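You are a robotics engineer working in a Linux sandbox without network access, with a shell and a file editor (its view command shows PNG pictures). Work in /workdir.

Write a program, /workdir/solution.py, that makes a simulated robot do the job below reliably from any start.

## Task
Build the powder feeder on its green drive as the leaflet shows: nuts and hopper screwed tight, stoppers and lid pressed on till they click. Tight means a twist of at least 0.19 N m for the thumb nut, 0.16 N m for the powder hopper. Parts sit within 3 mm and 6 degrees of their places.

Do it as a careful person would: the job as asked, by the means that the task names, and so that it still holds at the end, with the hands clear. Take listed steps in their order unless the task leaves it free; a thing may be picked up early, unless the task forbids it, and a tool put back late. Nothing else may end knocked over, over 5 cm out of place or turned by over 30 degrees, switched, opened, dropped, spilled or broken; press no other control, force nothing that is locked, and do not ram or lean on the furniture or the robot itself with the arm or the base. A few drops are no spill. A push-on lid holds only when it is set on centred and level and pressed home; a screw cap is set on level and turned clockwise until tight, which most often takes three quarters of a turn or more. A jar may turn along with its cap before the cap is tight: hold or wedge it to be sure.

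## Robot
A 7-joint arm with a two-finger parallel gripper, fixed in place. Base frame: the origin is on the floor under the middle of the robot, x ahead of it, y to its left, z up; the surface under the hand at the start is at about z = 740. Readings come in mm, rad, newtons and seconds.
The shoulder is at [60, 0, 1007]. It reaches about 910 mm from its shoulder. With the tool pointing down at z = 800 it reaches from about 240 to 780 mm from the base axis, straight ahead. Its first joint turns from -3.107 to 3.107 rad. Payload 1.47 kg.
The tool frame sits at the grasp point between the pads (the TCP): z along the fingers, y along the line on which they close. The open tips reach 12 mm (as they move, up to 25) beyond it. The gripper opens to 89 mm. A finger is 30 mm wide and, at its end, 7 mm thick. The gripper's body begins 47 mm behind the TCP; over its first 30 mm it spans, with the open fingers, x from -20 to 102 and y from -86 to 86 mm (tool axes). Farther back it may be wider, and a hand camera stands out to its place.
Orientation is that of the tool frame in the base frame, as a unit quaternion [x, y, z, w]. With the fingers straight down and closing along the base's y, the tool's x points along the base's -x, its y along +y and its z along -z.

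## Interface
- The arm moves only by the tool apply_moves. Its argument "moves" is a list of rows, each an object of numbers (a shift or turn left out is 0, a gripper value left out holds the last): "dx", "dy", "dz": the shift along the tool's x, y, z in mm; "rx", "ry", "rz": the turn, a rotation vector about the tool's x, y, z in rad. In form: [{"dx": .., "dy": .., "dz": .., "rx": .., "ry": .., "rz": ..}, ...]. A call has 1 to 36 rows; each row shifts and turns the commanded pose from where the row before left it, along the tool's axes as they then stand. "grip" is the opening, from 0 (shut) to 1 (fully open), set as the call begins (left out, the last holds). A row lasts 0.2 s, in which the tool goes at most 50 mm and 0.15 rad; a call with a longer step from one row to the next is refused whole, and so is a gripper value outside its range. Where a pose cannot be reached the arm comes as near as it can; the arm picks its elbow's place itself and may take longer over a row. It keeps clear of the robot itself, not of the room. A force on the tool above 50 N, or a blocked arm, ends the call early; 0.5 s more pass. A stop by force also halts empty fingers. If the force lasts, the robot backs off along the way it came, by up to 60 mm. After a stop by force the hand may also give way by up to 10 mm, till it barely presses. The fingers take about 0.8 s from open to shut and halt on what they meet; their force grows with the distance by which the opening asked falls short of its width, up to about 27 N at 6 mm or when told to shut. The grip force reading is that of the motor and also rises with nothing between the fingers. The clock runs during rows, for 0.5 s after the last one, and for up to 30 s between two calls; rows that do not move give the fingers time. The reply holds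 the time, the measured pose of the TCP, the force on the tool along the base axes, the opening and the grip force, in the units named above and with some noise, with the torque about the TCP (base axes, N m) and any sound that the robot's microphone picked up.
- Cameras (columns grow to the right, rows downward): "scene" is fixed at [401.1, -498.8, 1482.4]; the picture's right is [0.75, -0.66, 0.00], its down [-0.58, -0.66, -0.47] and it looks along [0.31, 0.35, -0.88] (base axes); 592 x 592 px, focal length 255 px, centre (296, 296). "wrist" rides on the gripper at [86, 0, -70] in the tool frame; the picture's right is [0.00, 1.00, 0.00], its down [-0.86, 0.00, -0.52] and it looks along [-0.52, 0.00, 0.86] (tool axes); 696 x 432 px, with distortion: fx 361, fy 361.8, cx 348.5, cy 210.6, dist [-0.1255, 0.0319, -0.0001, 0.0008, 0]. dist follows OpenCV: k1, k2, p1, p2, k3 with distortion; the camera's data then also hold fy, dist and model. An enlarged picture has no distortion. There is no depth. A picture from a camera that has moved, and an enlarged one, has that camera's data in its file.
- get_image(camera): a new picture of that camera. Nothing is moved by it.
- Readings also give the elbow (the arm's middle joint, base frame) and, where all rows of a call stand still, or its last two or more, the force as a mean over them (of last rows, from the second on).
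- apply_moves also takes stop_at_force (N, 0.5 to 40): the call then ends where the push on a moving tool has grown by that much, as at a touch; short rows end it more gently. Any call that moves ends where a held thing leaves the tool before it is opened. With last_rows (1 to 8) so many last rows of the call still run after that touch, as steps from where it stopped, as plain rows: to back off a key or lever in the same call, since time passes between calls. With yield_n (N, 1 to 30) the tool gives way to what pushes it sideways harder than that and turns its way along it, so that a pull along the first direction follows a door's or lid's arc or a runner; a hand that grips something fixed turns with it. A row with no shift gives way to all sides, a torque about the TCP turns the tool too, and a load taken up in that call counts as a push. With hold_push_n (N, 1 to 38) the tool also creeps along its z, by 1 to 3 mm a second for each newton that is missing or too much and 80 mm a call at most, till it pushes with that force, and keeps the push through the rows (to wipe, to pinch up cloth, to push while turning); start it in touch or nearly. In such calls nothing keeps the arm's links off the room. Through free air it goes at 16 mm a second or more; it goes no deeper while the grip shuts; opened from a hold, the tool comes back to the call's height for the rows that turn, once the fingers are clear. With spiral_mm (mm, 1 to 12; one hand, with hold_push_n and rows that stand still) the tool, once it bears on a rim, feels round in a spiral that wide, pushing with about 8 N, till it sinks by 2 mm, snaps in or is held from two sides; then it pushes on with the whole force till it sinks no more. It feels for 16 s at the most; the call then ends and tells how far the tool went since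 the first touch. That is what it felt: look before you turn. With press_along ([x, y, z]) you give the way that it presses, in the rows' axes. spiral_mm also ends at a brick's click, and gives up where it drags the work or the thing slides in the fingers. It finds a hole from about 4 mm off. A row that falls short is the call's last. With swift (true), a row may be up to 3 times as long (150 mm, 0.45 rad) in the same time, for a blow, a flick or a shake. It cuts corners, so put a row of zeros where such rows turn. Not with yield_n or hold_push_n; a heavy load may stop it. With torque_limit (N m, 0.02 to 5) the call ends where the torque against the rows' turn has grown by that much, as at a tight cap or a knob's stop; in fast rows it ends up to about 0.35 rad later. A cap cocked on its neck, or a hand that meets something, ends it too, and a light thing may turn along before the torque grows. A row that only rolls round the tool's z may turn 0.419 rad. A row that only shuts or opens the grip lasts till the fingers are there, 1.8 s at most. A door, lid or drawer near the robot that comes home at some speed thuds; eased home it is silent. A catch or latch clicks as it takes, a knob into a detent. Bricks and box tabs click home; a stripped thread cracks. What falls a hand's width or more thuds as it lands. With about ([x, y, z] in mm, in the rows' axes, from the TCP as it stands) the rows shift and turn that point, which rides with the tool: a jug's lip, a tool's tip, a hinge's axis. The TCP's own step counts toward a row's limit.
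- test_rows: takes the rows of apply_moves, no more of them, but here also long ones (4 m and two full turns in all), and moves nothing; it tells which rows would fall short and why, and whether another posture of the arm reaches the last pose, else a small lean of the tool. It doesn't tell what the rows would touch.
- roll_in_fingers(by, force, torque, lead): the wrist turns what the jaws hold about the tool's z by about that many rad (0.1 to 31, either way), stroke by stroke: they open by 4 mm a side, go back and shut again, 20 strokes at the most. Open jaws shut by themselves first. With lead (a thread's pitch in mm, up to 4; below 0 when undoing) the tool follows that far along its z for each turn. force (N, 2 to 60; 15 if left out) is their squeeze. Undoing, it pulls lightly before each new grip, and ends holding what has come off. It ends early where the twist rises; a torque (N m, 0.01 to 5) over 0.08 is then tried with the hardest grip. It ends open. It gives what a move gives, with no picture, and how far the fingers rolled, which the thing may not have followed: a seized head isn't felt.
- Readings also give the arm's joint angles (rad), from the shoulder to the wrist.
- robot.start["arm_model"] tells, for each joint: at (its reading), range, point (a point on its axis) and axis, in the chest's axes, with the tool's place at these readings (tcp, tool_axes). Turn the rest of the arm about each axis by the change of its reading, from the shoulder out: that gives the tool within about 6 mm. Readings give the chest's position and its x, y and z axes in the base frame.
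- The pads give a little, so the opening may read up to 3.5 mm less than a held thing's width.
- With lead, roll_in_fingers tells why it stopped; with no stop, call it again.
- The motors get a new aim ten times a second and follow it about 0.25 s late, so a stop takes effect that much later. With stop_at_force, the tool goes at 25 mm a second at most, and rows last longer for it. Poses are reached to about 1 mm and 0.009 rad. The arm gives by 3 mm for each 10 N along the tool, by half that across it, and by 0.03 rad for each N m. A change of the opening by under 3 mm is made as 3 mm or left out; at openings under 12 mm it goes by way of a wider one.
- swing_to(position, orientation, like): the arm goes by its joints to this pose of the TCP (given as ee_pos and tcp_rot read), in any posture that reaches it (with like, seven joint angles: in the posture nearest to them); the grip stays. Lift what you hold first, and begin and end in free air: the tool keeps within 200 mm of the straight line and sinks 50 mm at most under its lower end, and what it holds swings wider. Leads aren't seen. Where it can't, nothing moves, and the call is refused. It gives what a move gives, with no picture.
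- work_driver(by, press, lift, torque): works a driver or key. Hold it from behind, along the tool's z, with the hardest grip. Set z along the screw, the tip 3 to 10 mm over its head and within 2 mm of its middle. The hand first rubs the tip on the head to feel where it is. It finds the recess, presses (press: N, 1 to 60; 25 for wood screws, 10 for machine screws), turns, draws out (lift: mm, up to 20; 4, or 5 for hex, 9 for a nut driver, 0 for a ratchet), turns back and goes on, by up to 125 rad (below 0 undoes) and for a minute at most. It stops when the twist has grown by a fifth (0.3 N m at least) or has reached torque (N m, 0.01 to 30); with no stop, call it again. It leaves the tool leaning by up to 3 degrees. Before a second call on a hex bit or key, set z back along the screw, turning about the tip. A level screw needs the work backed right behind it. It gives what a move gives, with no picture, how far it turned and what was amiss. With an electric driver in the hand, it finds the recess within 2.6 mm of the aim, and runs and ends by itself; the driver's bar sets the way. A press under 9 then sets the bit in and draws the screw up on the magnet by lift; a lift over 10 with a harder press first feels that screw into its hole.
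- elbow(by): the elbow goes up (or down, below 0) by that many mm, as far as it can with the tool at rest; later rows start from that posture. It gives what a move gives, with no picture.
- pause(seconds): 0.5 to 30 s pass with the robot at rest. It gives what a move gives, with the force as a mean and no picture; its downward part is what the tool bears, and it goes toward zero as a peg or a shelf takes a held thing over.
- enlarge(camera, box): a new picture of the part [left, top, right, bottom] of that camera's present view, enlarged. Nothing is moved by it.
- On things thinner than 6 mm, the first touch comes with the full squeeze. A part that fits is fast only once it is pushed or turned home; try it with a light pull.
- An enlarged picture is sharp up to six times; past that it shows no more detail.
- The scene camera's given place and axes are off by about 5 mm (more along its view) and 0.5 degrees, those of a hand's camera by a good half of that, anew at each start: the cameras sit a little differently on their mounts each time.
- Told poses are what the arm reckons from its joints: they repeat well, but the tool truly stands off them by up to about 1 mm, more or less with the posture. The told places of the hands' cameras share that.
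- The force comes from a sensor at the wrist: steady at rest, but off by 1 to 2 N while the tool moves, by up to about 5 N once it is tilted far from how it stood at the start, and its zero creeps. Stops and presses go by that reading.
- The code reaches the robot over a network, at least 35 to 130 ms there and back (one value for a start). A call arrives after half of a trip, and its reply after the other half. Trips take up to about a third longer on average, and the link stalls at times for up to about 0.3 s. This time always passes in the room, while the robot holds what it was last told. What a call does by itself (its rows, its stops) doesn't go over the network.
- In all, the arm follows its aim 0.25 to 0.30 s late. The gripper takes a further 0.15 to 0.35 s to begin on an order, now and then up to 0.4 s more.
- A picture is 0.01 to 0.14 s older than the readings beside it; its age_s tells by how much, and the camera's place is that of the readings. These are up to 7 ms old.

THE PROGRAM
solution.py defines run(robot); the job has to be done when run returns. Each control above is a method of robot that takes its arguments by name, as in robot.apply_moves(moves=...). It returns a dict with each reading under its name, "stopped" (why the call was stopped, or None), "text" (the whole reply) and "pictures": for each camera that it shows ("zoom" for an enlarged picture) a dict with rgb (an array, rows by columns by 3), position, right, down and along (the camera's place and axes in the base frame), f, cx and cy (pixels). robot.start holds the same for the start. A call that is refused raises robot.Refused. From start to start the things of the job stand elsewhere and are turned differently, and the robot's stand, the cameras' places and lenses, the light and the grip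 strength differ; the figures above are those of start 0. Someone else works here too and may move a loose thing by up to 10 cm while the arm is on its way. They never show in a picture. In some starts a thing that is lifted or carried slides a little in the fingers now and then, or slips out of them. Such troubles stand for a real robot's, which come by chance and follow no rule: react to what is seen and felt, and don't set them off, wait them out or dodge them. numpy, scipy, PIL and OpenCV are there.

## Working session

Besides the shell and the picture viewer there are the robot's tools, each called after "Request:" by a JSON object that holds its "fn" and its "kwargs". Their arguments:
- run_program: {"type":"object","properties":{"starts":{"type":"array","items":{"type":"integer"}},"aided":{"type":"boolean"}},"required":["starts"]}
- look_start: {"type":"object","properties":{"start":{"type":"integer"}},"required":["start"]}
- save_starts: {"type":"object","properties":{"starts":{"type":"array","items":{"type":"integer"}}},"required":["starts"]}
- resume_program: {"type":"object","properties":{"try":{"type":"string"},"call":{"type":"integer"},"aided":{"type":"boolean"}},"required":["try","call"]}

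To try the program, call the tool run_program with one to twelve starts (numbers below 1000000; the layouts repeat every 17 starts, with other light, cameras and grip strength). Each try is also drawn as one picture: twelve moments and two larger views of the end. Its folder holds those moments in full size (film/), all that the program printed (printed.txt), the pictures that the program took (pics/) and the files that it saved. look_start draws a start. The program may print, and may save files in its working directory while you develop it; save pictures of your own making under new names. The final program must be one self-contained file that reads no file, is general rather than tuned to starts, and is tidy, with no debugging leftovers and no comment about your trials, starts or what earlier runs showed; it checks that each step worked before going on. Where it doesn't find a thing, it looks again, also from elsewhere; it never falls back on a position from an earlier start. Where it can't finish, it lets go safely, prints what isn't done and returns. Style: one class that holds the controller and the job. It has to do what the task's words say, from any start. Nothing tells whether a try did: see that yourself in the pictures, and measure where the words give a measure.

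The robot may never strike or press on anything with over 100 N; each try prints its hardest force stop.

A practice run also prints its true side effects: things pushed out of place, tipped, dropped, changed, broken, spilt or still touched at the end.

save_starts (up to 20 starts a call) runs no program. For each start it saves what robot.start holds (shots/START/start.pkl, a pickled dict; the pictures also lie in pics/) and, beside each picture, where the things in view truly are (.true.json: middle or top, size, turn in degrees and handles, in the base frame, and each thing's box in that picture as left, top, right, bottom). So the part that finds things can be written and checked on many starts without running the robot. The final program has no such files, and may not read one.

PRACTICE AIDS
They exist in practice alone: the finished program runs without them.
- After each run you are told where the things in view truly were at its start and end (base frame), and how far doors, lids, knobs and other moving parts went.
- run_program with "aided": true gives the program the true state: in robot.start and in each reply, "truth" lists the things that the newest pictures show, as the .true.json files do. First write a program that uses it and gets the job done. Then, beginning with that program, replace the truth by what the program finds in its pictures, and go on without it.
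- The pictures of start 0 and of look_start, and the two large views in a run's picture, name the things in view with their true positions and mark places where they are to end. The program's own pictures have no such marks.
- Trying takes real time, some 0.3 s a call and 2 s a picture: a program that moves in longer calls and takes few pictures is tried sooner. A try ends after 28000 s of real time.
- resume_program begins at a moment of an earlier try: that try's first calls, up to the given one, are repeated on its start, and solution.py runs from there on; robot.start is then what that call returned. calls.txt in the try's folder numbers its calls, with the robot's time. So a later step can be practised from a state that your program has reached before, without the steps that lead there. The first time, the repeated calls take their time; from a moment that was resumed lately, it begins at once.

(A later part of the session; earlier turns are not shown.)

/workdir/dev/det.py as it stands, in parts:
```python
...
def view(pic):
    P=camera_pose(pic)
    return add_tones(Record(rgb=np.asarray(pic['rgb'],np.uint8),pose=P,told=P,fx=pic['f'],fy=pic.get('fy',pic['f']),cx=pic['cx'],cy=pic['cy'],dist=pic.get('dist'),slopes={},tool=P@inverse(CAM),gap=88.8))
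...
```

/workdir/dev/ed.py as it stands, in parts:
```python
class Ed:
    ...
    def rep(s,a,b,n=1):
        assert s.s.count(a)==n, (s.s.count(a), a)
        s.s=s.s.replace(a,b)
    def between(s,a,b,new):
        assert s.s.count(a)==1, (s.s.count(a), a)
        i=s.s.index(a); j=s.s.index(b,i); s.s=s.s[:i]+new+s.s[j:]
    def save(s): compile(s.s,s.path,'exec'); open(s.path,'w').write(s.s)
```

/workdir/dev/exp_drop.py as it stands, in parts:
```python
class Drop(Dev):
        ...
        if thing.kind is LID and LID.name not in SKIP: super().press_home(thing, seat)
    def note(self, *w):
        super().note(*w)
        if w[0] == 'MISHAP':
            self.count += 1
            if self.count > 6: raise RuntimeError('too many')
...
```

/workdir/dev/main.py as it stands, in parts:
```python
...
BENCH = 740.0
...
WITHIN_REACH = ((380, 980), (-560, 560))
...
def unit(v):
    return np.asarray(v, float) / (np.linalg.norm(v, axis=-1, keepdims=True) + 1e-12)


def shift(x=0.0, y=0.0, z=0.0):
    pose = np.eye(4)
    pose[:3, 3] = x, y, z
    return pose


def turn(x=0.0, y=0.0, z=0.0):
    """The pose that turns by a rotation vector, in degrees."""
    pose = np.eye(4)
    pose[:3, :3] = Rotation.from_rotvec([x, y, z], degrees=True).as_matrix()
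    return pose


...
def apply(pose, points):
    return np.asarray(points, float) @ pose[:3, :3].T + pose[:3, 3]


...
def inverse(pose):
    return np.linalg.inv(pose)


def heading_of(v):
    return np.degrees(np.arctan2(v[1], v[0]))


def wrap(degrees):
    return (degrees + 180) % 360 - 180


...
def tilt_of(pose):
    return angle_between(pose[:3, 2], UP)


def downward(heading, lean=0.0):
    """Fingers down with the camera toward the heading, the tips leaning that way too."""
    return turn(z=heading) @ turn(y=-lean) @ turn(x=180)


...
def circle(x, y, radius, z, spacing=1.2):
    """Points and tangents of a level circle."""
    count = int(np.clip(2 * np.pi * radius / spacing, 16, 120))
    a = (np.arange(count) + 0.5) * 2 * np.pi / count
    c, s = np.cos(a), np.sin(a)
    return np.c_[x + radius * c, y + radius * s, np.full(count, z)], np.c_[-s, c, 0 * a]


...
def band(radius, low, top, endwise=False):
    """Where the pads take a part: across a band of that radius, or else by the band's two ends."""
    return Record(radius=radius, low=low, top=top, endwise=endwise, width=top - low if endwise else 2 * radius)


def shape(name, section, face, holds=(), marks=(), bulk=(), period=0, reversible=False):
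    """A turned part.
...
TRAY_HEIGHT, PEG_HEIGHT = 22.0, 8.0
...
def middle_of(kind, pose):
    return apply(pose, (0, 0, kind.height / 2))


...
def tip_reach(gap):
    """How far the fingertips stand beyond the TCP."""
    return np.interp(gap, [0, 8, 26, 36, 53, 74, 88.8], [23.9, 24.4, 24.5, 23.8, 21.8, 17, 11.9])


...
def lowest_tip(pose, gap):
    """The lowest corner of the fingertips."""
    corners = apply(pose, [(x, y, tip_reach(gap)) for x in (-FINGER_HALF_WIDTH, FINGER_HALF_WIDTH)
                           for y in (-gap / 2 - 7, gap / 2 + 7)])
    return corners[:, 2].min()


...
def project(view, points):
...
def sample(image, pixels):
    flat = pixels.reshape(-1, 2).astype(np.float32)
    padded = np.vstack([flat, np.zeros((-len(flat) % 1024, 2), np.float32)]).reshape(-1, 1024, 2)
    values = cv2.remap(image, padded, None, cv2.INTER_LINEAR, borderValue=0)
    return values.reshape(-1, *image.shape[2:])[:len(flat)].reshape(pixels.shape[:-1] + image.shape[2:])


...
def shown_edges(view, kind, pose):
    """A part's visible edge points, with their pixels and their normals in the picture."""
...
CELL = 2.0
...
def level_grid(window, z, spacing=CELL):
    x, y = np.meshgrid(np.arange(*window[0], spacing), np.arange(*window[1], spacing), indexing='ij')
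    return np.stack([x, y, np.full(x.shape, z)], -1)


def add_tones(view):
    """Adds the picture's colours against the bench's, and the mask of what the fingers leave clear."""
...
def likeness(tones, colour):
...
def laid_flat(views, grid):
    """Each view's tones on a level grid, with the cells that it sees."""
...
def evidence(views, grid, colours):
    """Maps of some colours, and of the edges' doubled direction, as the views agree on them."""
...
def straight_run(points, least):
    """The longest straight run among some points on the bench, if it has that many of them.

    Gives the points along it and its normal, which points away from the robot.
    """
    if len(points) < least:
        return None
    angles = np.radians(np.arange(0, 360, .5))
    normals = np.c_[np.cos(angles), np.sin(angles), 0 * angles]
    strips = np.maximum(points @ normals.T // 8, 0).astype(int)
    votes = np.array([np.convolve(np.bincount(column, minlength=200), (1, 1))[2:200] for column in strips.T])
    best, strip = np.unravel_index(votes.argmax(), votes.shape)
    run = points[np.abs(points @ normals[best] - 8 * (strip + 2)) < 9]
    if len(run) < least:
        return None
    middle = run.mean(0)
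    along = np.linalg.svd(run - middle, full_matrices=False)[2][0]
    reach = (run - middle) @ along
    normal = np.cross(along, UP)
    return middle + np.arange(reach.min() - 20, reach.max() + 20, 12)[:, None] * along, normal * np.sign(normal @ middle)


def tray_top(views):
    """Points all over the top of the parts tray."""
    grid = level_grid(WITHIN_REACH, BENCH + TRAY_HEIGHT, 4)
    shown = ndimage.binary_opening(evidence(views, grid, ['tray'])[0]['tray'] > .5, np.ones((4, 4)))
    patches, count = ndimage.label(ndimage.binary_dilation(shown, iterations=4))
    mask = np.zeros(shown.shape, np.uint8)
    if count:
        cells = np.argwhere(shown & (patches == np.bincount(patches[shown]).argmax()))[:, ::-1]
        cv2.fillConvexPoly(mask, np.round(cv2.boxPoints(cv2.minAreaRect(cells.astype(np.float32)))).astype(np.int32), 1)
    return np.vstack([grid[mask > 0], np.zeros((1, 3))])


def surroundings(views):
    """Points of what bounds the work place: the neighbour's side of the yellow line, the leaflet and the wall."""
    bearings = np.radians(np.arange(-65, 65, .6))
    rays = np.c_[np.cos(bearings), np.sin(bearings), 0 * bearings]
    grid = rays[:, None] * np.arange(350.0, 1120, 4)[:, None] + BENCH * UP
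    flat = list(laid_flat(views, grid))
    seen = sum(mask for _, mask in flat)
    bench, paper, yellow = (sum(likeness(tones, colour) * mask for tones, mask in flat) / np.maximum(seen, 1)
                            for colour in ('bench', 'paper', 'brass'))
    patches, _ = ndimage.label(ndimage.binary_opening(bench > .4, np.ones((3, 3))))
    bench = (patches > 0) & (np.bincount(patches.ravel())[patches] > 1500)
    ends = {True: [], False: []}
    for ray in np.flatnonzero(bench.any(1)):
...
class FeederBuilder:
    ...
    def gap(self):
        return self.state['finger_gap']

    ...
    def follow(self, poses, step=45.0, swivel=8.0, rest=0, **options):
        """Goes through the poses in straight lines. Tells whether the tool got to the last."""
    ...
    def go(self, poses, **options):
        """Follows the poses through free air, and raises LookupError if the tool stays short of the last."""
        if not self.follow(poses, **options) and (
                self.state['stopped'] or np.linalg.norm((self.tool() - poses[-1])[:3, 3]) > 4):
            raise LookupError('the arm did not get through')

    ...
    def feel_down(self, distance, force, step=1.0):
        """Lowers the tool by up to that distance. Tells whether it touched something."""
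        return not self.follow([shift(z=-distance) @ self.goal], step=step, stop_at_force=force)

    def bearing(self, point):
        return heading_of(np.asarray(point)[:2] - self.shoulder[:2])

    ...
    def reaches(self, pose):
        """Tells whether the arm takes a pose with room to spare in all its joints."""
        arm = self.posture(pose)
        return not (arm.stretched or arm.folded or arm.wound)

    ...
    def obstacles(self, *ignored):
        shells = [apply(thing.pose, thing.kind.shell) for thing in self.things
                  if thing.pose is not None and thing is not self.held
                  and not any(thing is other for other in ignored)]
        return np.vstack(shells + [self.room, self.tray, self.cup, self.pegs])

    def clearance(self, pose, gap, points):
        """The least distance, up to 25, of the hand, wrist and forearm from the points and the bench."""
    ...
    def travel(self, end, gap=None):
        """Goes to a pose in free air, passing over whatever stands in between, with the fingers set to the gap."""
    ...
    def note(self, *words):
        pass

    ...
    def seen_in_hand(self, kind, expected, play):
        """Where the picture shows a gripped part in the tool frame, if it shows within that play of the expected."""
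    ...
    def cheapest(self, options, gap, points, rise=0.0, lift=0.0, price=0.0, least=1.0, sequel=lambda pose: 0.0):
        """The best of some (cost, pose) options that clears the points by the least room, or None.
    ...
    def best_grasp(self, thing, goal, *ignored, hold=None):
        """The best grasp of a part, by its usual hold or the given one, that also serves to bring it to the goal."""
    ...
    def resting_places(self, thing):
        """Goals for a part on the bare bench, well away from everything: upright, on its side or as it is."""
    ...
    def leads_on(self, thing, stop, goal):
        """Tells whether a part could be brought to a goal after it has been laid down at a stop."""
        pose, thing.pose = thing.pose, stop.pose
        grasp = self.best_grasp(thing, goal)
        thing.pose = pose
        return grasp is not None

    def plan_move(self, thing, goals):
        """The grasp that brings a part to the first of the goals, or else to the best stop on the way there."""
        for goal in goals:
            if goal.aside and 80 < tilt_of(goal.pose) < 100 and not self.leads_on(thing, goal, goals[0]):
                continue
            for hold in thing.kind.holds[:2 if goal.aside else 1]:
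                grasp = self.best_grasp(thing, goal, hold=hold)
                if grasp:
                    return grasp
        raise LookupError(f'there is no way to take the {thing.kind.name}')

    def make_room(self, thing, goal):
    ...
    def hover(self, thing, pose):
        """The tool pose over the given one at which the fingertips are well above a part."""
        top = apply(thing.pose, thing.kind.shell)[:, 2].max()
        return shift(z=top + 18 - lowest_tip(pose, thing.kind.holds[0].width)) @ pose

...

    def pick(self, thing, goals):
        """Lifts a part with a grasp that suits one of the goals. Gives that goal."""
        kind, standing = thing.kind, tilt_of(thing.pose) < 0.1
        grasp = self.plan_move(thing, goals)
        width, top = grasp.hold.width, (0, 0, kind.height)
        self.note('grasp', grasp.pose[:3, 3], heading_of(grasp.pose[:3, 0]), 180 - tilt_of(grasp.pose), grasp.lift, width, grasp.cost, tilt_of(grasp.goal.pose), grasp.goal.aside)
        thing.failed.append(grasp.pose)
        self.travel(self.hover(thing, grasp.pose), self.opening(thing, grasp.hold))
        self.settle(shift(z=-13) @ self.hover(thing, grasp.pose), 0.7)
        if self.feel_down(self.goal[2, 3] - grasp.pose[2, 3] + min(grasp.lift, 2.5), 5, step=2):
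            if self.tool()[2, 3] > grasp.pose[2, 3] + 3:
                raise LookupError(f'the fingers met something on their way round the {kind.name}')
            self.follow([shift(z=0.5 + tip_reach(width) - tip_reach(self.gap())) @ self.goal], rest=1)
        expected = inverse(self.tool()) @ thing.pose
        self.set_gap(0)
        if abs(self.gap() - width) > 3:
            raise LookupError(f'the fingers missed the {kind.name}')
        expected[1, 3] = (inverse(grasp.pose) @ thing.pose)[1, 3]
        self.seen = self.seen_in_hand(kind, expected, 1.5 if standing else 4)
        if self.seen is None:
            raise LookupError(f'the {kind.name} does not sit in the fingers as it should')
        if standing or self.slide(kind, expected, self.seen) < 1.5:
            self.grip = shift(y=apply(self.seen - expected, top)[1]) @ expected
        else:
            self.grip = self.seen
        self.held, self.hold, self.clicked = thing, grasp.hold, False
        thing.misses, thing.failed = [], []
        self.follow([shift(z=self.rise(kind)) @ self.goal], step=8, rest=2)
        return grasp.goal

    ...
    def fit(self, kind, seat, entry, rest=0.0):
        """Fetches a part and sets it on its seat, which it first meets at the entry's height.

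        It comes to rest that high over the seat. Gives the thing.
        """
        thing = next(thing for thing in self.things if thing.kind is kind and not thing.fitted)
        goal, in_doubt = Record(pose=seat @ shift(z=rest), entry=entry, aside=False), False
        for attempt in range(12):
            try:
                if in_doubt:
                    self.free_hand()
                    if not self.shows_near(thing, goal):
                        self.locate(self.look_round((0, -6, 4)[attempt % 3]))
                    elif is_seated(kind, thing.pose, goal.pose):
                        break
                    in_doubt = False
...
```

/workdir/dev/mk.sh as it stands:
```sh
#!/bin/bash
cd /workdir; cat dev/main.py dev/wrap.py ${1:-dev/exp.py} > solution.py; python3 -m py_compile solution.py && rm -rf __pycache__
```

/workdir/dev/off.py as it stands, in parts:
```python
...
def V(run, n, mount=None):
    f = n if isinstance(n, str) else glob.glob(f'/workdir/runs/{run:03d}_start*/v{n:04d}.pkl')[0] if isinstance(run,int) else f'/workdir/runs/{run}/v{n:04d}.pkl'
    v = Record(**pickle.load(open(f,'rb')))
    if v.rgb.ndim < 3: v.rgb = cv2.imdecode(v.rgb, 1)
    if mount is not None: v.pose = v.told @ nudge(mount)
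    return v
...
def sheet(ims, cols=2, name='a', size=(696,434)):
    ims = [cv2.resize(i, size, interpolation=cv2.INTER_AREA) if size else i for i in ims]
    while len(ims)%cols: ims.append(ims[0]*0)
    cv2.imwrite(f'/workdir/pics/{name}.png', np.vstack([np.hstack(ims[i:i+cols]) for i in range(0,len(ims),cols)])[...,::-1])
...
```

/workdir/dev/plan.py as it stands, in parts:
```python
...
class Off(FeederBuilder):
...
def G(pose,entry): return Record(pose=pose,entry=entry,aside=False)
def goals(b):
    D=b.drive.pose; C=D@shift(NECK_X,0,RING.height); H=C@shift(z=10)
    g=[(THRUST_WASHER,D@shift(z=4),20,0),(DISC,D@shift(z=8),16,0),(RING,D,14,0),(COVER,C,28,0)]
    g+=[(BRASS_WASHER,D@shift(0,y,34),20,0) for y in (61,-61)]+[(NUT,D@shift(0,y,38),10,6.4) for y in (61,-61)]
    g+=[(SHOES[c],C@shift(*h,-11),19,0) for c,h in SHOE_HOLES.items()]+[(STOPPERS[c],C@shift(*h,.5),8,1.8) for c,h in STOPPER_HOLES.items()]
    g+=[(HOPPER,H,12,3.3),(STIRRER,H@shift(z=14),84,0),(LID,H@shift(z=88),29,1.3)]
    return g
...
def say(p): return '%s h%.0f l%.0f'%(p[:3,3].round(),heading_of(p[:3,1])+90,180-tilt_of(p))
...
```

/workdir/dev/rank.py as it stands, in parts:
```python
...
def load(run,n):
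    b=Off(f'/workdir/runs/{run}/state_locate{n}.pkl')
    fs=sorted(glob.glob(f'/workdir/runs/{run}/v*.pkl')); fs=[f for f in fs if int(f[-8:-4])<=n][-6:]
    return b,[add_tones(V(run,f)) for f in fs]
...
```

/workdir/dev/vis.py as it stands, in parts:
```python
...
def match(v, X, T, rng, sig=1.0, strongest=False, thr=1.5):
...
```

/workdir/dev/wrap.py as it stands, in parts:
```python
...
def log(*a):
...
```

View /workdir/pics/a.png

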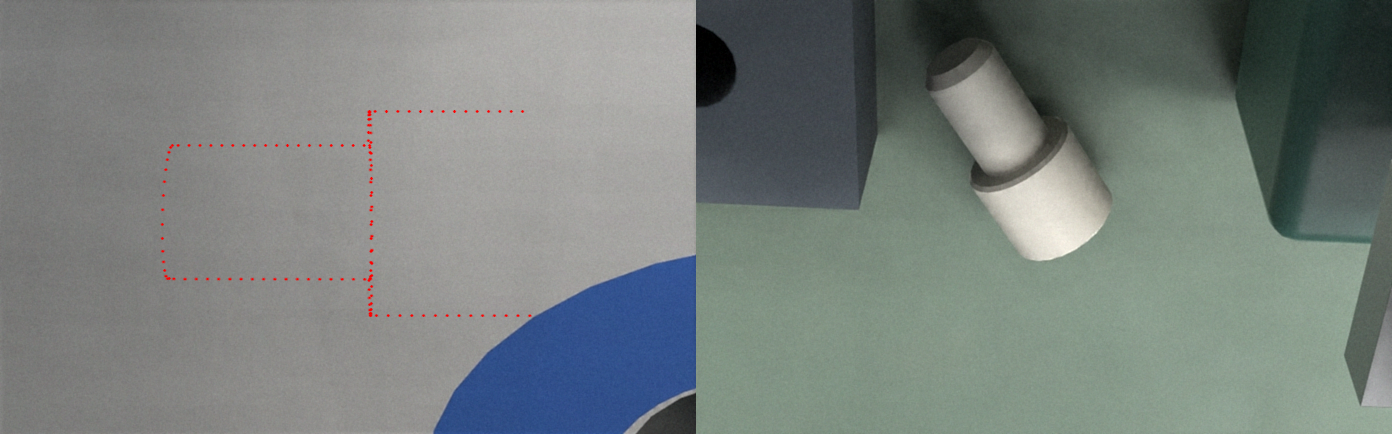

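```bash
cd /workdir && cp dev/main.py dev/main_v4.py && cat dev/ed.py && cat dev/chain.py && grep -h "^found thumb nut" runs/029_start161/log.txt | tail -16 && (timeout 550 dev/py dev/rank.py 029_start161 029_start162 > /tmp/r1.txt & timeout 550 dev/py dev/rank.py 029_start164 029_start165 > /tmp/r2.txt; wait; cat /tmp/r1.txt /tmp/r2.txt)
```

```text
class Ed:
    def __init__(s, path='/workdir/dev/main.py'): s.path=path; s.s=open(path).read()
    def rep(s,a,b,n=1):
        assert s.s.count(a)==n, (s.s.count(a), a)
        s.s=s.s.replace(a,b)
    def between(s,a,b,new):
        assert s.s.count(a)==1, (s.s.count(a), a)
        i=s.s.index(a); j=s.s.index(b,i); s.s=s.s[:i]+new+s.s[j:]
    def save(s): compile(s.s,s.path,'exec'); open(s.path,'w').write(s.s)
from plan import *
run=sys.argv[1]; rng=np.random.default_rng(int(sys.argv[2]))
cases={NUT.name:(180,90,53),'black shoe':(90,),'white shoe':(90,),'red stopper':(90,),'blue stopper':(90,),HOPPER.name:(90,),STIRRER.name:(90,),LID.name:(180,90),DISC.name:(180,),BRASS_WASHER.name:(0,)}
for name,tilts in cases.items():
  kind=KINDS[name]
  for tilt in tilts:
   for rep in range(2):
    b=Off(f'/workdir/runs/{run}/state_finding.pkl'); t,goal=upto(b,kind); t.upset=True
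    while True:
        spot=(rng.uniform(540,740),rng.uniform(-10,60) if kind.size<50 else rng.uniform(-300,60),740)
        t.pose=lying_at(kind,spot,rng.uniform(0,360),tilt) if tilt else shift(*spot)
        o=b.obstacles(t); d=KDTree(o[:,:2]).query(apply(t.pose,kind.shell)[:,:2])[0].min()
        if 3<d<(12 if rep else 100): break
    s=f'{name} {np.round(spot[:2])} d{d:.0f} tilt {tilt} h{heading_of(t.pose[:3,2]):.0f}:'; t0=time.time()
    for step in range(4):
        try: g=b.plan_move(t,[goal]+b.resting_places(t))
        except LookupError: s+=' NONE'; break
        p=b.best_place(kind,g.hold,inverse(g.pose)@t.pose,g.goal,b.obstacles(t))
        s+=' | w%.0f c%.0f l%.0f +%.1f -> l%.0f +%.1f %s'%(g.hold.width,g.cost,180-tilt_of(g.pose),g.lift,180-tilt_of(p.pose),p.lift,'t%.0f'%tilt_of(g.goal.pose) if g.goal.aside else 'SEAT')
        if not g.goal.aside: break
        t.pose=g.goal.pose
        if 70<tilt_of(t.pose)<80: t.pose=shift(*middle_of(kind,t.pose)[:2],740)
    print(s,'%.0fs'%(time.time()-t0),flush=True)
found thumb nut [660. 230. 760.] 0.0 0.0 0.67
found thumb nut [700. 158. 764.] 0.0 0.0 0.76
found thumb nut [660. 232. 760.] 0.0 0.0 0.71
found thumb nut [660. 230. 764.] 0.0 0.0 0.57
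found thumb nut [663.75 -78.91 816.  ] 0.0 0.0 0.85
found thumb nut [660. 232. 760.] 0.0 0.0 0.63
found thumb nut [619.75 -74.91 820.  ] 0.0 0.0 0.61
found thumb nut [660. 232. 760.] 0.0 0.0 0.63
found thumb nut [625.75 -94.91 808.  ] 0.0 0.0 0.6
found thumb nut [660. 230. 764.] 0.0 0.0 0.59
found thumb nut [649.75 -21.41 816.16] 90.0 90.0 0.57
found thumb nut [660. 230. 764.] 0.0 0.0 0.64
found thumb nut [631.75 -21.41 816.16] 90.0 90.0 0.5
found thumb nut [660. 232. 760.] 0.0 0.0 0.64
found thumb nut [629.76 -66.92 816.16] 135.0 90.0 0.47
found thumb nut [620. 100. 760.] 0.0 0.0 1.19
029_start161 106 thumb nut [664. -79. 824.] [626. -97. 816.] [650. -13. 816.] [624. -63. 816.] [632. -13. 816.] [648.  14. 752.] 93s
029_start161 258 thumb nut OK 2 true (620.0, 98.0, 770.0) tilt 180 22s
029_start161 357 black shoe OK 5 true (608.0, 130.0, 760.0) tilt 0 21s
029_start161 413 white shoe OK 9 true (610.0, 74.0, 773.0) tilt 33 21s
029_start162 142 thumb nut [664. -79. 820.] OK 0 true (548.0, 22.0, 748.0) tilt 180 35s
029_start162 209 thumb nut [664. -79. 820.] OK 6 true (622.0, -7.0, 822.0) tilt 180 34s
029_start162 487 red stopper OK 1 true (631.0, -168.0, 754.0) tilt 180 19s
029_start164 134 thumb nut [663. -79. 820.] [619. -77. 828.] [650.  12. 752.] [623. -95. 816.] [689. -19. 816.] [629. -15. 816.] 92s
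029_start164 320 white shoe [582.  28. 758.] [683. -13. 813.] [627. -11. 813.] [613. -69. 813.] [631. -71. 817.] [657. -59. 850.] 100s
029_start164 486 red stopper OK 2 true (623.0, -71.0, 821.0) tilt 90 19s
029_start164 541 blue stopper OK 9 true (625.0, 23.0, 747.0) tilt 90 19s
029_start165 96 thumb nut OK 1 true (689.0, 40.0, 748.0) tilt 180 23s
029_start165 170 thumb nut [666. -82. 820.] [624. -98. 816.] [616. -78. 816.] [690. -16. 816.] [624. -62. 816.] [650. -14. 816.] 90s
029_start165 327 red stopper [ 610. -134.  815.] OK 5 true (387.0, -114.0, 747.0) tilt 90 27s
029_start165 399 blue stopper OK 0 true (570.0, 138.0, 747.0) tilt 90 17s
```

```bash
cd /workdir && cat > /tmp/e1.py <<'E'
from ed import Ed
e=Ed()
e.between('def band(','def shape(','''def band(radius, low, top, slant=90):
    """Where the pads take a part: by a band of that radius, closing at that slant to its axis.

    A part that is taken askew may twist in the fingers, so it counts as held down to a small gap.
    """
    across, along = np.sin(np.radians(slant)), np.cos(np.radians(slant))
    width, askew = 2 * radius * across + (top - low) * along, 0 < slant < 90
    return Record(radius=radius, low=low, top=top, across=across, along=along, askew=askew, width=width,
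                  least=2.5 if askew else width - 3.8)


def anyhow(radius, height):
    """Holds for a small part that lies too near something to be taken properly."""
    return [band(radius, 0, height, slant) for slant in range(0, 90, 15)]


''')
e.rep("holds=[band(12.5, 9.5, 17), band(12.5, 0, 17, endwise=True)])","holds=[band(12.5, 9.5, 17), *anyhow(12.5, 17)])")
e.rep("holds=[band(9, 24, 35), band(9, 0, 35, endwise=True)])","holds=[band(9, 24, 35), *anyhow(9, 35)])")
e.rep("holds=[band(7, 16, 28), band(7, 0, 28, endwise=True)])","holds=[band(7, 16, 28), *anyhow(7, 28)])")
e.rep("if self.held and self.gap() < self.hold.width - 3.8:","if self.held and self.gap() < self.hold.least:")
e.rep("if slant > 0.5 and half > 5 and not hold.endwise:","if slant > 0.5 and half > 5 and hold.across == 1:")
e.rep("""            wanted = unit((closing @ axis) * axis if hold.endwise else closing - (closing @ axis) * axis)
""","""            lengthwise = (closing @ axis) * axis
            wanted = hold.along * unit(lengthwise) + hold.across * unit(closing - lengthwise)
""")
e.between('''        for goal in goals:
            if goal.aside and 80''','''        raise LookupError(f'there is no way to take''','''        goals = [goal for goal in goals
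                 if not (goal.aside and 80 < tilt_of(goal.pose) < 100) or self.leads_on(thing, goal, goals[0])]
        for askew, goal, hold in product((False, True), goals, thing.kind.holds):
            if hold.askew == askew and (goal.aside or hold is thing.kind.holds[0]):
                grasp = self.best_grasp(thing, goal, hold=hold)
                if grasp:
                    return grasp
''')
e.rep("if abs(self.gap() - width) > 3:","if not grasp.hold.least < self.gap() < width + 3:")
e.between('''        self.seen = self.seen_in_hand(kind, expected, 1.5 if standing else 4)''','''        if standing or self.slide''','''        self.seen = self.seen_in_hand(kind, expected, 1.5 if standing else 4)
        if self.seen is None:
            if not thing.upset:
                raise LookupError(f'the {kind.name} does not sit in the fingers as it should')
            # Where it fell, other things may hide it from the camera; it is looked at again before it is let go.
            self.seen = expected
''')
e.between('def tray_top(','def surroundings(','''def tray_top(views):
    """Points all over the top of the parts tray, up to its edges."""
    grid = level_grid(WITHIN_REACH, BENCH + TRAY_HEIGHT)
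    shown = ndimage.binary_opening(evidence(views, grid, ['tray'])[0]['tray'] > .5, np.ones((8, 8)))
    patches, count = ndimage.label(ndimage.binary_dilation(shown, iterations=8))
    if not count:
        return np.zeros((1, 3))
    cells = grid[shown & (patches == np.bincount(patches[shown]).argmax())]
    middle, size, angle = cv2.minAreaRect(cells[:, :2].astype(np.float32))
    x, y = np.meshgrid(*(np.linspace(-half, half, int(half / 2)) for half in np.array(size) / 2 + CELL))
    return apply(shift(*middle, BENCH + TRAY_HEIGHT) @ turn(z=angle), np.c_[x.ravel(), y.ravel(), 0 * x.ravel()])


''')
e.between('def likeness(','def likeness(','''def without(view, things):
    """The view with the edges of some things masked out, so that they cannot be taken for another's."""
    clear = view.clear.copy()
    for thing in things:
        for x, y in shown_edges(view, thing.kind, thing.pose)[1].round().astype(int).tolist():
            cv2.circle(clear, (x, y), 2, 0, -1)
    return Record(**{**vars(view), 'clear': clear})


''')
e.rep("""            x, y = self.drive.pose[:2, 3]
""","""            views = [without(view, [other for other in self.things if other.fitted]) for view in views]
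            x, y = self.drive.pose[:2, 3]
""")
e.save()
E
dev/py /tmp/e1.py && (timeout 550 dev/py dev/rank.py 029_start161 029_start162 > /tmp/r1.txt & timeout 550 dev/py dev/rank.py 029_start164 029_start165 > /tmp/r2.txt; wait; cat /tmp/r1.txt /tmp/r2.txt)
```

```text
029_start161 106 thumb nut [650.  14. 748.] OK 8 true (712.0, 46.0, 752.0) tilt 90 35s
029_start161 258 thumb nut OK 2 true (620.0, 98.0, 770.0) tilt 180 22s
029_start161 357 black shoe OK 5 true (608.0, 130.0, 760.0) tilt 0 23s
029_start161 413 white shoe OK 9 true (610.0, 74.0, 773.0) tilt 33 21s
029_start162 142 thumb nut OK 0 true (548.0, 22.0, 748.0) tilt 180 19s
029_start162 209 thumb nut OK 6 true (622.0, -7.0, 822.0) tilt 180 22s
029_start162 487 red stopper OK 1 true (631.0, -168.0, 754.0) tilt 180 19s
029_start164 134 thumb nut [650.  12. 752.] OK 8 true (661.0, 40.0, 753.0) tilt 90 34s
029_start164 320 white shoe [582.  28. 758.] OK 12 true (590.0, 35.0, 749.0) tilt 90 35s
029_start164 486 red stopper [886. 172. 782.] [806. 132. 775.] none 40s
029_start164 541 blue stopper OK 9 true (625.0, 23.0, 747.0) tilt 90 17s
029_start165 96 thumb nut OK 1 true (689.0, 40.0, 748.0) tilt 180 22s
029_start165 170 thumb nut [650.  12. 748.] [ 650. -170.  752.] [ 920. -324.  748.] [ 880. -338.  752.] [ 686. -104.  828.] [ 942. -330.  768.] 87s
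029_start165 327 red stopper OK 5 true (387.0, -114.0, 747.0) tilt 90 18s
029_start165 399 blue stopper OK 0 true (570.0, 138.0, 747.0) tilt 90 18s
```

```bash
cd /workdir && dev/sum 029_start165 | grep -vE "^(first|second|in hand|short|height)" | cut -c1-120 | sed -n 8,90p
```

```text
 true [651. -80. 793.] [780. 806.] tilt 0 yaw 142.0
RESULT ok chamber ring 0 53.1
PICK chamber cover
 true [ 519. -283. 752.] [740. 764.] tilt 0 yaw -114.0
grasp [ 532.86 -289.63 774.31] -111.47 0.0 0.0 30 17.8 0.0 False
 true [ 519. -283. 752.] [740. 764.] tilt 0 yaw -114.0
 true [650. -80. 860.] [848. 873.] tilt 0 yaw -90.0 in tool [-0.87 15.88 22.73]
 true [650. -79. 818.] [806. 830.] tilt 0 yaw -90.0
RESULT ok chamber cover 0 39.0
PICK thumb nut
 true [675. 176. 770.] [762. 779.] tilt 0 yaw 92.0
 true [698. 239. 770.] [762. 779.] tilt 0 yaw 88.0
grasp [675.08 175.28 796.08] 15.91 0.0 0.0 25.0 11.58 0.0 False
 true [675. 175. 771.] [762. 779.] tilt 0 yaw 92.0
 true [698. 239. 770.] [762. 779.] tilt 0 yaw 88.0
FORCED DROP thumb nut 0.54 [663. 78.6 853.9]
MISHAP the thumb nut slipped out of the fingers
LOCATE v0096 upset ['thumb nut']
PICK thumb nut
inspect thumb nut [688.39 39.52 748.25] 178.6 95.73 0.51
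 true [689. 40. 748.] [740. 757.] tilt 180 yaw -123.0
 true [698. 239. 770.] [762. 779.] tilt 0 yaw 88.0
grasp [688.39 39.64 765.4 ] 93.62 0.05 1.5 25.0 132.29 178.6 True
 true [689. 40. 749.] [740. 757.] tilt 180 yaw -123.0
 true [698. 239. 770.] [762. 779.] tilt 0 yaw 88.0
 true [440. 240. 775.] [766. 783.] tilt 178 yaw 175.0 in tool [-0.1 -0.17 15.92]
 true [698. 239. 770.] [762. 779.] tilt 0 yaw 88.0 in tool [217.8 138.02 12.33]
SLID
PICK thumb nut
inspect thumb nut [439.35 238.38 748.13] 179.11 -70.66 0.61
 true [440. 238. 749.] [740. 758.] tilt 178 yaw -135.0
 true [698. 239. 770.] [762. 779.] tilt 0 yaw 88.0
grasp [445.81 222.55 765.03] 112.04 66.0 1.5 25.0 124.63 90.0 True
 true [439. 238. 749.] [740. 757.] tilt 179 yaw -136.0
 true [698. 239. 770.] [762. 779.] tilt 0 yaw 88.0
 true [440. 240. 778.] [764. 792.] tilt 91 yaw -148.0 in tool [-7.26 0.13 21.82]
 true [698. 239. 770.] [762. 779.] tilt 0 yaw 88.0 in tool [-112.45 211.05 127.06]
PICK thumb nut
inspect thumb nut [438.7 252.25 750.53] 53.05 -50.55 0.54
 true [439. 253. 751.] [731. 770.] tilt 54 yaw -171.0
 true [698. 239. 770.] [762. 779.] tilt 0 yaw 88.0
grasp [446.91 241.91 769.34] 132.81 48.06 1.5 25.0 62.2 0.0 False
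 true [439. 252. 751.] [731. 770.] tilt 54 yaw -171.0
 true [698. 239. 770.] [762. 779.] tilt 0 yaw 88.0
FORCED DROP thumb nut 0.19 [446.6 242. 800.1]
MISHAP the thumb nut slipped out of the fingers
LOCATE v0170 upset ['thumb nut']
PICK thumb nut
inspect thumb nut [668.2 -80.37 825.84] 164.23 -16.15 0.27
 true [446. 250. 748.] [740. 757.] tilt 0 yaw -178.0
 true [698. 239. 770.] [762. 779.] tilt 0 yaw 88.0
MISHAP the thumb nut is not where it was seen
LOCATE v0194 upset ['thumb nut']
PICK thumb nut
inspect thumb nut [445.57 249.1 748.43] 1.66 55.34 0.59
 true [446. 250. 748.] [740. 757.] tilt 0 yaw -178.0
 true [698. 239. 770.] [762. 779.] tilt 0 yaw 88.0
 true [446. 250. 748.] [740. 757.] tilt 0 yaw -178.0
 true [698. 239. 770.] [762. 779.] tilt 0 yaw 88.0
grasp [445.69 249.6 774.55] 32.91 0.0 0.0 25.0 16.2 0.0 False
 true [445. 250. 749.] [740. 757.] tilt 1 yaw -178.0
 true [698. 239. 770.] [762. 779.] tilt 0 yaw 88.0
 true [651. -19. 856.] [847. 864.] tilt 1 yaw 152.0 in tool [-0.05 -0.06 26.5 ]
 true [698. 239. 770.] [762. 779.] tilt 0 yaw 88.0 in tool [ 60.98 -255.31 111.88]
 true [650. -19. 832.] [824. 841.] tilt 0 yaw 152.0
 true [698. 239. 770.] [762. 779.] tilt 0 yaw 88.0
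RESULT ok thumb nut 3 371.4
PICK thumb nut
 true [650. -19. 832.] [824. 841.] tilt 0 yaw 152.0
 true [698. 239. 770.] [762. 779.] tilt 0 yaw 88.0
grasp [698.12 239.22 796.14] 20.56 0.0 0.0 25.0 11.21 0.0 False
 true [650. -19. 832.] [824. 841.] tilt 0 yaw 152.0
 true [698. 239. 771.] [762. 779.] tilt 0 yaw 88.0
 true [650. -19. 832.] [824. 841.] tilt 0 yaw 152.0 in tool [ -20.93 -119.89 49.79]
 true [ 651. -141. 856.] [847. 865.] tilt 0 yaw 58.0 in tool [ 0.22 0.17 25.3 ]
 true [650. -19. 832.] [824. 841.] tilt 0 yaw 152.0
 true [ 650. -141. 832.] [824. 841.] tilt 0 yaw 59.0
RESULT ok thumb nut 0 32.6
 true [650. -79. 818.] [806. 830.] tilt 0 yaw -90.0
PICK black shoe
 true [608. 130. 760.] [743. 778.] tilt 0 yaw 90.0
grasp [607.74 130.03 791.31] 13.36 0.0 0.0 18 11.98 0.0 False
 true [608. 130. 761.] [743. 778.] tilt 0 yaw 90.0
```

```bash
cd /workdir && cat > /tmp/t3.py <<'E'
from rank import *
ims=[]
for n in (96,170,194):
    b,views=load('029_start165',n)
    grid=level_grid(((200,1000),(-600,600)),BENCH,2)
    acc=0;cnt=0
    for v in views:
        px=project(v,grid); s=sample(v.clear,px)>.99
        acc=acc+sample(v.rgb.astype(np.float32),px)*s[...,None]; cnt=cnt+s
    im=np.clip(acc/np.maximum(cnt,1)[...,None]*1.5,0,255); im[cnt==1]*=(1,.6,.6)
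    im=im.astype(np.uint8)[::-1,::-1].copy()
    for x in (380,): cv2.line(im,(0,(1000-x)//2),(600,(1000-x)//2),(255,255,0),1)
    ims.append(im)
sheet(ims,2,size=None)
E
dev/py /tmp/t3.py
```

```text
(no output)
```

View /workdir/pics/a.png

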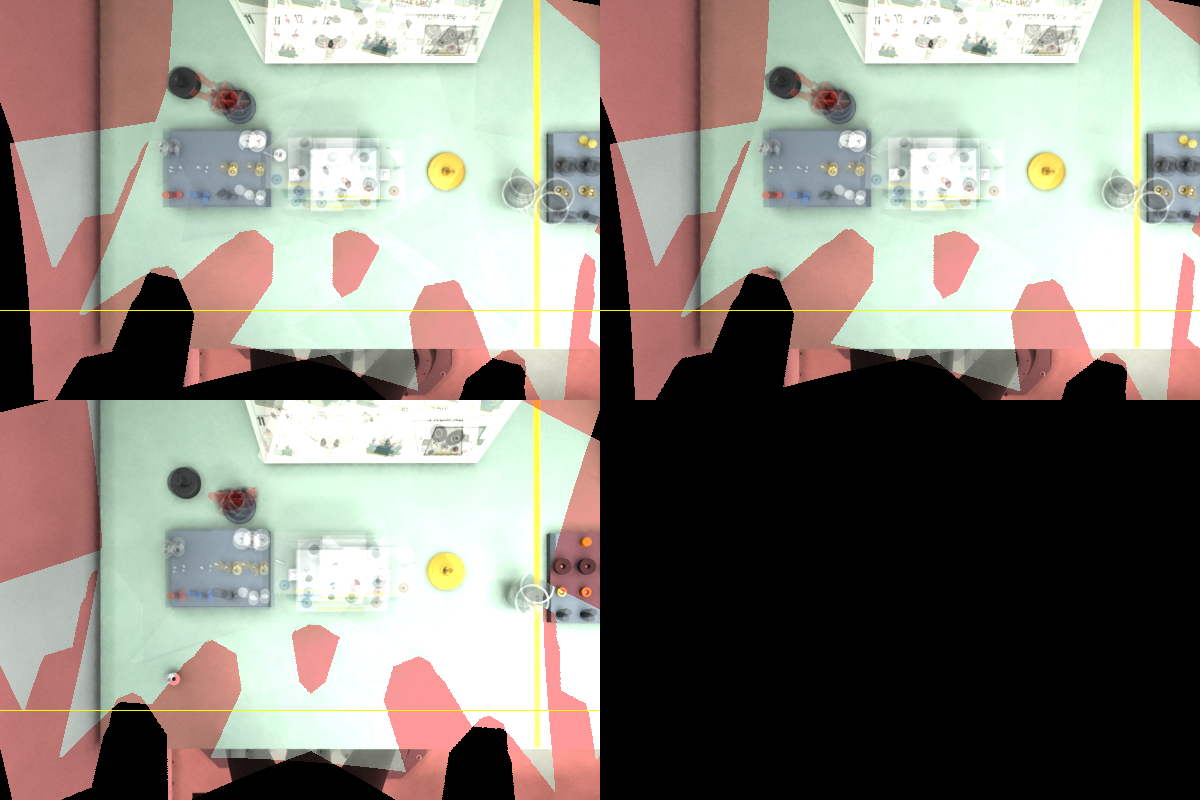

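```bash
cd /workdir && cat > /tmp/e2.py <<'E'
from ed import Ed
e=Ed()
e.rep("WITHIN_REACH = ((380, 980), (-560, 560))","WITHIN_REACH = ((310, 980), (-560, 560))")
e.rep('''"""The view with the edges of some things masked out, so that they cannot be taken for another's."""''','''"""The view with the edges of some things toned down, so that they are not soon taken for another's."""''')
e.rep("""    clear = view.clear.copy()
""","""    weights = np.ones_like(view.clear)
""")
e.rep("cv2.circle(clear, (x, y), 2, 0, -1)","cv2.circle(weights, (x, y), 2, .35, -1)")
e.rep("return Record(**{**vars(view), 'clear': clear})","return Record(**{**vars(view), 'clear': view.clear * weights})")
e.rep('''    """Each view's tones on a level grid, with the cells that it sees."""''','''    """Each view's tones on a level grid, with how clearly it sees the cells."""''')
e.rep("""        seen = sample(view.clear, pixels) > .99
        if seen.any():
            yield sample(view.tones, pixels), seen
""","""        clear = sample(view.clear, pixels)
        if clear.any():
            yield sample(view.tones, pixels), clear
""")
e.rep("    for tones, seen in laid_flat(views, grid):","    for tones, clear in laid_flat(views, grid):")
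e.rep("        power = xx + yy + .003\n","        seen, power = clear > .3, (xx + yy + .003) / np.maximum(clear, .3)\n")
e.rep("""    flat = list(laid_flat(views, grid))
""","""    flat = [(tones, clear > .99) for tones, clear in laid_flat(views, grid)]
""")
e.rep("from six places high above it","from places high above it")
e.rep("((640, 42, (14, -9, -32)), (500, 25, (-34, -8, 18))):","((640, 42, (14, -9, -32)), (500, 25, (-34, -8, 18)), (380, 15, (30, -30))):")
e.save()
E
dev/py /tmp/e2.py && (timeout 570 dev/py dev/rank.py 029_start161 029_start162 > /tmp/r1.txt & timeout 570 dev/py dev/rank.py 029_start164 029_start165 > /tmp/r2.txt; wait; cat /tmp/r1.txt /tmp/r2.txt)
```

```text
029_start161 106 thumb nut [648.  14. 748.] OK 8 true (712.0, 46.0, 752.0) tilt 90 38s
029_start161 258 thumb nut OK 2 true (620.0, 98.0, 770.0) tilt 180 24s
029_start161 357 black shoe OK 5 true (608.0, 130.0, 760.0) tilt 0 24s
029_start161 413 white shoe OK 9 true (610.0, 74.0, 773.0) tilt 33 24s
029_start162 142 thumb nut OK 0 true (548.0, 22.0, 748.0) tilt 180 24s
029_start162 209 thumb nut OK 6 true (622.0, -7.0, 822.0) tilt 180 25s
029_start162 487 red stopper OK 1 true (631.0, -168.0, 754.0) tilt 180 21s
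029_start164 134 thumb nut [650.  12. 752.] OK 8 true (661.0, 40.0, 753.0) tilt 90 36s
029_start164 320 white shoe [582.  28. 758.] OK 12 true (590.0, 35.0, 749.0) tilt 90 37s
029_start164 486 red stopper OK 2 true (623.0, -71.0, 821.0) tilt 90 21s
029_start164 541 blue stopper OK 9 true (625.0, 23.0, 747.0) tilt 90 19s
029_start165 96 thumb nut OK 1 true (689.0, 40.0, 748.0) tilt 180 25s
029_start165 170 thumb nut [650.  12. 748.] [666. -82. 820.] [ 650. -172.  748.] [ 920. -324.  748.] [624. -98. 816.] [ 880. -338.  752.] 97s
029_start165 327 red stopper OK 4 true (387.0, -114.0, 747.0) tilt 90 20s
029_start165 399 blue stopper OK 0 true (570.0, 138.0, 747.0) tilt 90 19s
```

```bash
cd /workdir && cat > /tmp/t4.py <<'E'
from rank import *
def fix_tray(b,run):
    fs=sorted(glob.glob(f'/workdir/runs/{run}/v*.pkl'))[:6]
    b.tray=tray_top([add_tones(V(run,f,b.mount)) for f in fs])
for run in sys.argv[1:]:
    L=open(f'/workdir/runs/{run}/log.txt').read().split('\n'); last=None; seen=set()
    for l in L:
        m=re.match(r'STATE (plan\d+)',l)
        if m: last=m.group(1)
        if l.startswith('MISHAP') and ('no way' in l or 'met something' in l):
            name=' '.join(l.split()[-2:])
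            if (name,l) in seen: continue
            seen.add((name,l))
            b=Off(f'/workdir/runs/{run}/state_{last}.pkl'); fix_tray(b,run); print(b.tray.min(0),b.tray.max(0))
            t=[t for t in b.things if t.kind.name==name and not t.fitted][0]
            k,seat,entry,rest=[g for g in goals(b) if g[0] is t.kind][0]; goal=G(seat@shift(z=rest),entry); t.failed=[]
            t0=time.time(); s=f'{run} {last} {name} {middle_of(k,t.pose)} tilt {tilt_of(t.pose):.0f} h{heading_of(t.pose[:3,2]):.0f}'
            try:
                g=b.plan_move(t,[goal]+b.resting_places(t)); print(s,say(g.pose),'w%.0f'%g.hold.width,'slant %.0f'%np.degrees(np.arccos(g.hold.along)),'c%.0f'%g.cost,g.lift,tilt_of(g.goal.pose),g.goal.aside,'%.0fs'%(time.time()-t0))
            except LookupError: print(s,'NONE','%.0fs'%(time.time()-t0))
E
(dev/py /tmp/t4.py 029_start162 029_start165 > /tmp/r1.txt 2>&1 & dev/py /tmp/t4.py 029_start164 > /tmp/r2.txt 2>&1; wait; cat /tmp/r1.txt /tmp/r2.txt)
```

```text
[584.  56. 762.] [736. 254. 762.]
029_start162 plan493 red stopper [ 630.96 -167.78  754.52] tilt 180 h168 NONE 49s
[584.  56. 762.] [736. 252. 762.]
029_start165 plan405 blue stopper [569.65 137.27 746.89] tilt 90 h27 [559. 141. 767.] h-18 l0 w30 slant 45 c216 4.5 89.99999999999999 True 15s
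[584.  56. 762.] [736. 252. 762.]
029_start164 plan326 white shoe [589.27  33.99 749.19] tilt 90 h-147 [595.  25. 768.] h-57 l0 w35 slant 0 c198 6.0 89.99999999999999 True 41s
[584.  56. 762.] [736. 252. 762.]
029_start164 plan380 white shoe [590.52  32.43 748.99] tilt 90 h-147 [592.  27. 766.] h-72 l0 w38 slant 15 c129 4.5 89.99999999999999 True 41s
[584.  56. 762.] [736. 252. 762.]
029_start164 plan547 blue stopper [624.08  21.45 746.99] tilt 90 h104 NONE 17s
```

```bash
cd /workdir && cat > /tmp/e3.py <<'E'
from ed import Ed
e=Ed()
e.rep('''        """The grasp that brings a part to the first of the goals, or else to the best stop on the way there."""''',
'''        """The grasp that brings a part to the first of the goals, or else to the best stop on the way, or None."""''')
e.rep('''        raise LookupError(f'there is no way to take the {thing.kind.name}')
''','''        return None

    def plan_sweep(self, thing):
        """Where the shut fingertips start, and how they shift, to push a part toward more room; or None."""
        shell, others = apply(thing.pose, thing.kind.shell), self.obstacles(thing)
        bottom, top = shell[:, 2].min(), shell[:, 2].max()
        others = others[others[:, 2] > bottom + 3]
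        walls, ways = KDTree(others[:, :2]), []
        for way in range(0, 360, 15):
            room = [walls.query((shell + turn(z=way)[:3, 0] * far)[:, :2])[0].min() for far in range(0, 81, 10)]
            ways += [(index - min(room[index], 40) / 2, way, 10 * index) for index in (2, 4, 6, 8)
                     if min(room[1:index + 1]) > min(room[0], 4) - 1]
        for _, way, far in sorted(ways):
            frame = shift(*middle_of(thing.kind, thing.pose)[:2], bottom + 1) @ turn(z=way)
            back, sweep = apply(inverse(frame), shell)[:, 0].min(), frame[:3, 0] * (far + 5)

            def blocked(pose):
                stops = [shift(*(share * sweep)) @ pose for share in np.linspace(0, 1, 9)]
                near = others[others[:, 2] > lowest_tip(pose, 0) - 0.5]
                return 0 if all(self.reaches(stop) and self.clearance(stop, 0, near) > 1 for stop in stops) else np.inf

            options = [(abs(lean) / 2 + abs(aside) + behind,
                        frame @ shift(back - behind, aside) @ downward(heading, lean) @ shift(z=-tip_reach(0)))
                       for behind, aside, heading, lean
                       in product((12, 20), (-10, 0, 10), range(0, 360, 90), range(-30, 31, 15))
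                       if abs(wrap(way + heading - self.bearing(frame[:3, 3]))) < 135]
            push = self.cheapest(options, 0, self.obstacles(), 30, max(top - bottom - 5, 0), 2, sequel=blocked)
            if push:
                return push.pose, sweep
        return None

    def dislodge(self, thing):
        """Pushes a fallen part that the fingers do not get round toward more room."""
        thing.failed = []
        plan = self.plan_sweep(thing)
        if plan:
            start, sweep = plan
            self.note('sweep', start[:3, 3], heading_of(start[:3, 0]), 180 - tilt_of(start), sweep)
            self.travel(self.hover(thing, start), 0)
            self.feel_down(self.goal[2, 3] - start[2, 3], 5, step=2)
            self.follow([shift(*sweep) @ self.goal], step=4, stop_at_force=10)
            self.follow([shift(*(-3 * unit(sweep))) @ self.goal])
''')
e.rep('''        grasp = self.plan_move(thing, goals)
''','''        grasp = None if thing.upset and len(thing.failed) > 1 else self.plan_move(thing, goals)
        if grasp is None:
            if thing.upset:
                self.dislodge(thing)
            raise LookupError(f'the fingers could not get round the {kind.name}')
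''')
e.rep("for attempt in range(12):","for attempt in range(20):")
e.save()
E
dev/py /tmp/e3.py; sed -i 's/^            try:$/            if 1:/; s/^            except LookupError.*$//' /tmp/t4.py; python3 - <<'E'
s=open('/tmp/t4.py').read()
i=s.index("                g=b.plan_move")
s=s[:i]+'''                p=b.plan_sweep(t); print(s,p and (say(p[0]),p[1]),'%.0fs'%(time.time()-t0))
'''
open('/tmp/t5.py','w').write(s)
E
(dev/py /tmp/t5.py 029_start162 029_start165 > /tmp/r1.txt 2>&1 & dev/py /tmp/t5.py 029_start164 > /tmp/r2.txt 2>&1; wait; cat /tmp/r1.txt /tmp/r2.txt)
```

```text
[584.  56. 762.] [736. 254. 762.]
029_start162 plan493 red stopper [ 630.96 -167.78  754.52] tilt 180 h168 ('[ 653. -179.  777.] h105 l15', array([-82.1, -22. ,   0. ])) 6s
[584.  56. 762.] [736. 252. 762.]
029_start165 plan405 blue stopper [569.65 137.27 746.89] tilt 90 h27 ('[565. 159. 769.] h255 l15', array([-22. , -82.1,   0. ])) 13s
[584.  56. 762.] [736. 252. 762.]
029_start164 plan326 white shoe [589.27  33.99 749.19] tilt 90 h-147 ('[618.  24. 765.] h90 l0', array([-65.,   0.,   0.])) 1s
[584.  56. 762.] [736. 252. 762.]
029_start164 plan380 white shoe [590.52  32.43 748.99] tilt 90 h-147 ('[620.  32. 774.] h270 l0', array([-65.,   0.,   0.])) 1s
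[584.  56. 762.] [736. 252. 762.]
029_start164 plan547 blue stopper [624.08  21.45 746.99] tilt 90 h104 None 0s
```

```bash
cd /workdir && python3 - <<'E'
s=open('dev/exp_drop.py').read()
i=s.index('WHICH = ')
s=s[:i]+'''WHICH = ['white shoe', 'powder hopper', 'stirrer', 'hopper lid']
SKIP = ['white thrust washer', 'metering disc', 'brass washer', 'thumb nut', 'black shoe', 'red stopper', 'blue stopper']
SWEEP = ['white shoe']
'''
s=s.replace('''    def note(self, *w):''','''    def pick(self, thing, goals):
        if thing.upset and thing.kind.name in SWEEP:
            SWEEP.remove(thing.kind.name); thing.failed = [np.eye(4)] * 2
        return super().pick(thing, goals)
    def note(self, *w):''')
open('dev/exp_drop.py','w').write(s)
E
sed -i 's/\[-6:\]/[-8:]/' dev/rank.py; sed -i 's/|inspect|grasp|/|inspect|sweep|grasp|/' dev/sum; dev/mk.sh dev/exp_drop.py
```

```text
(no output)
```

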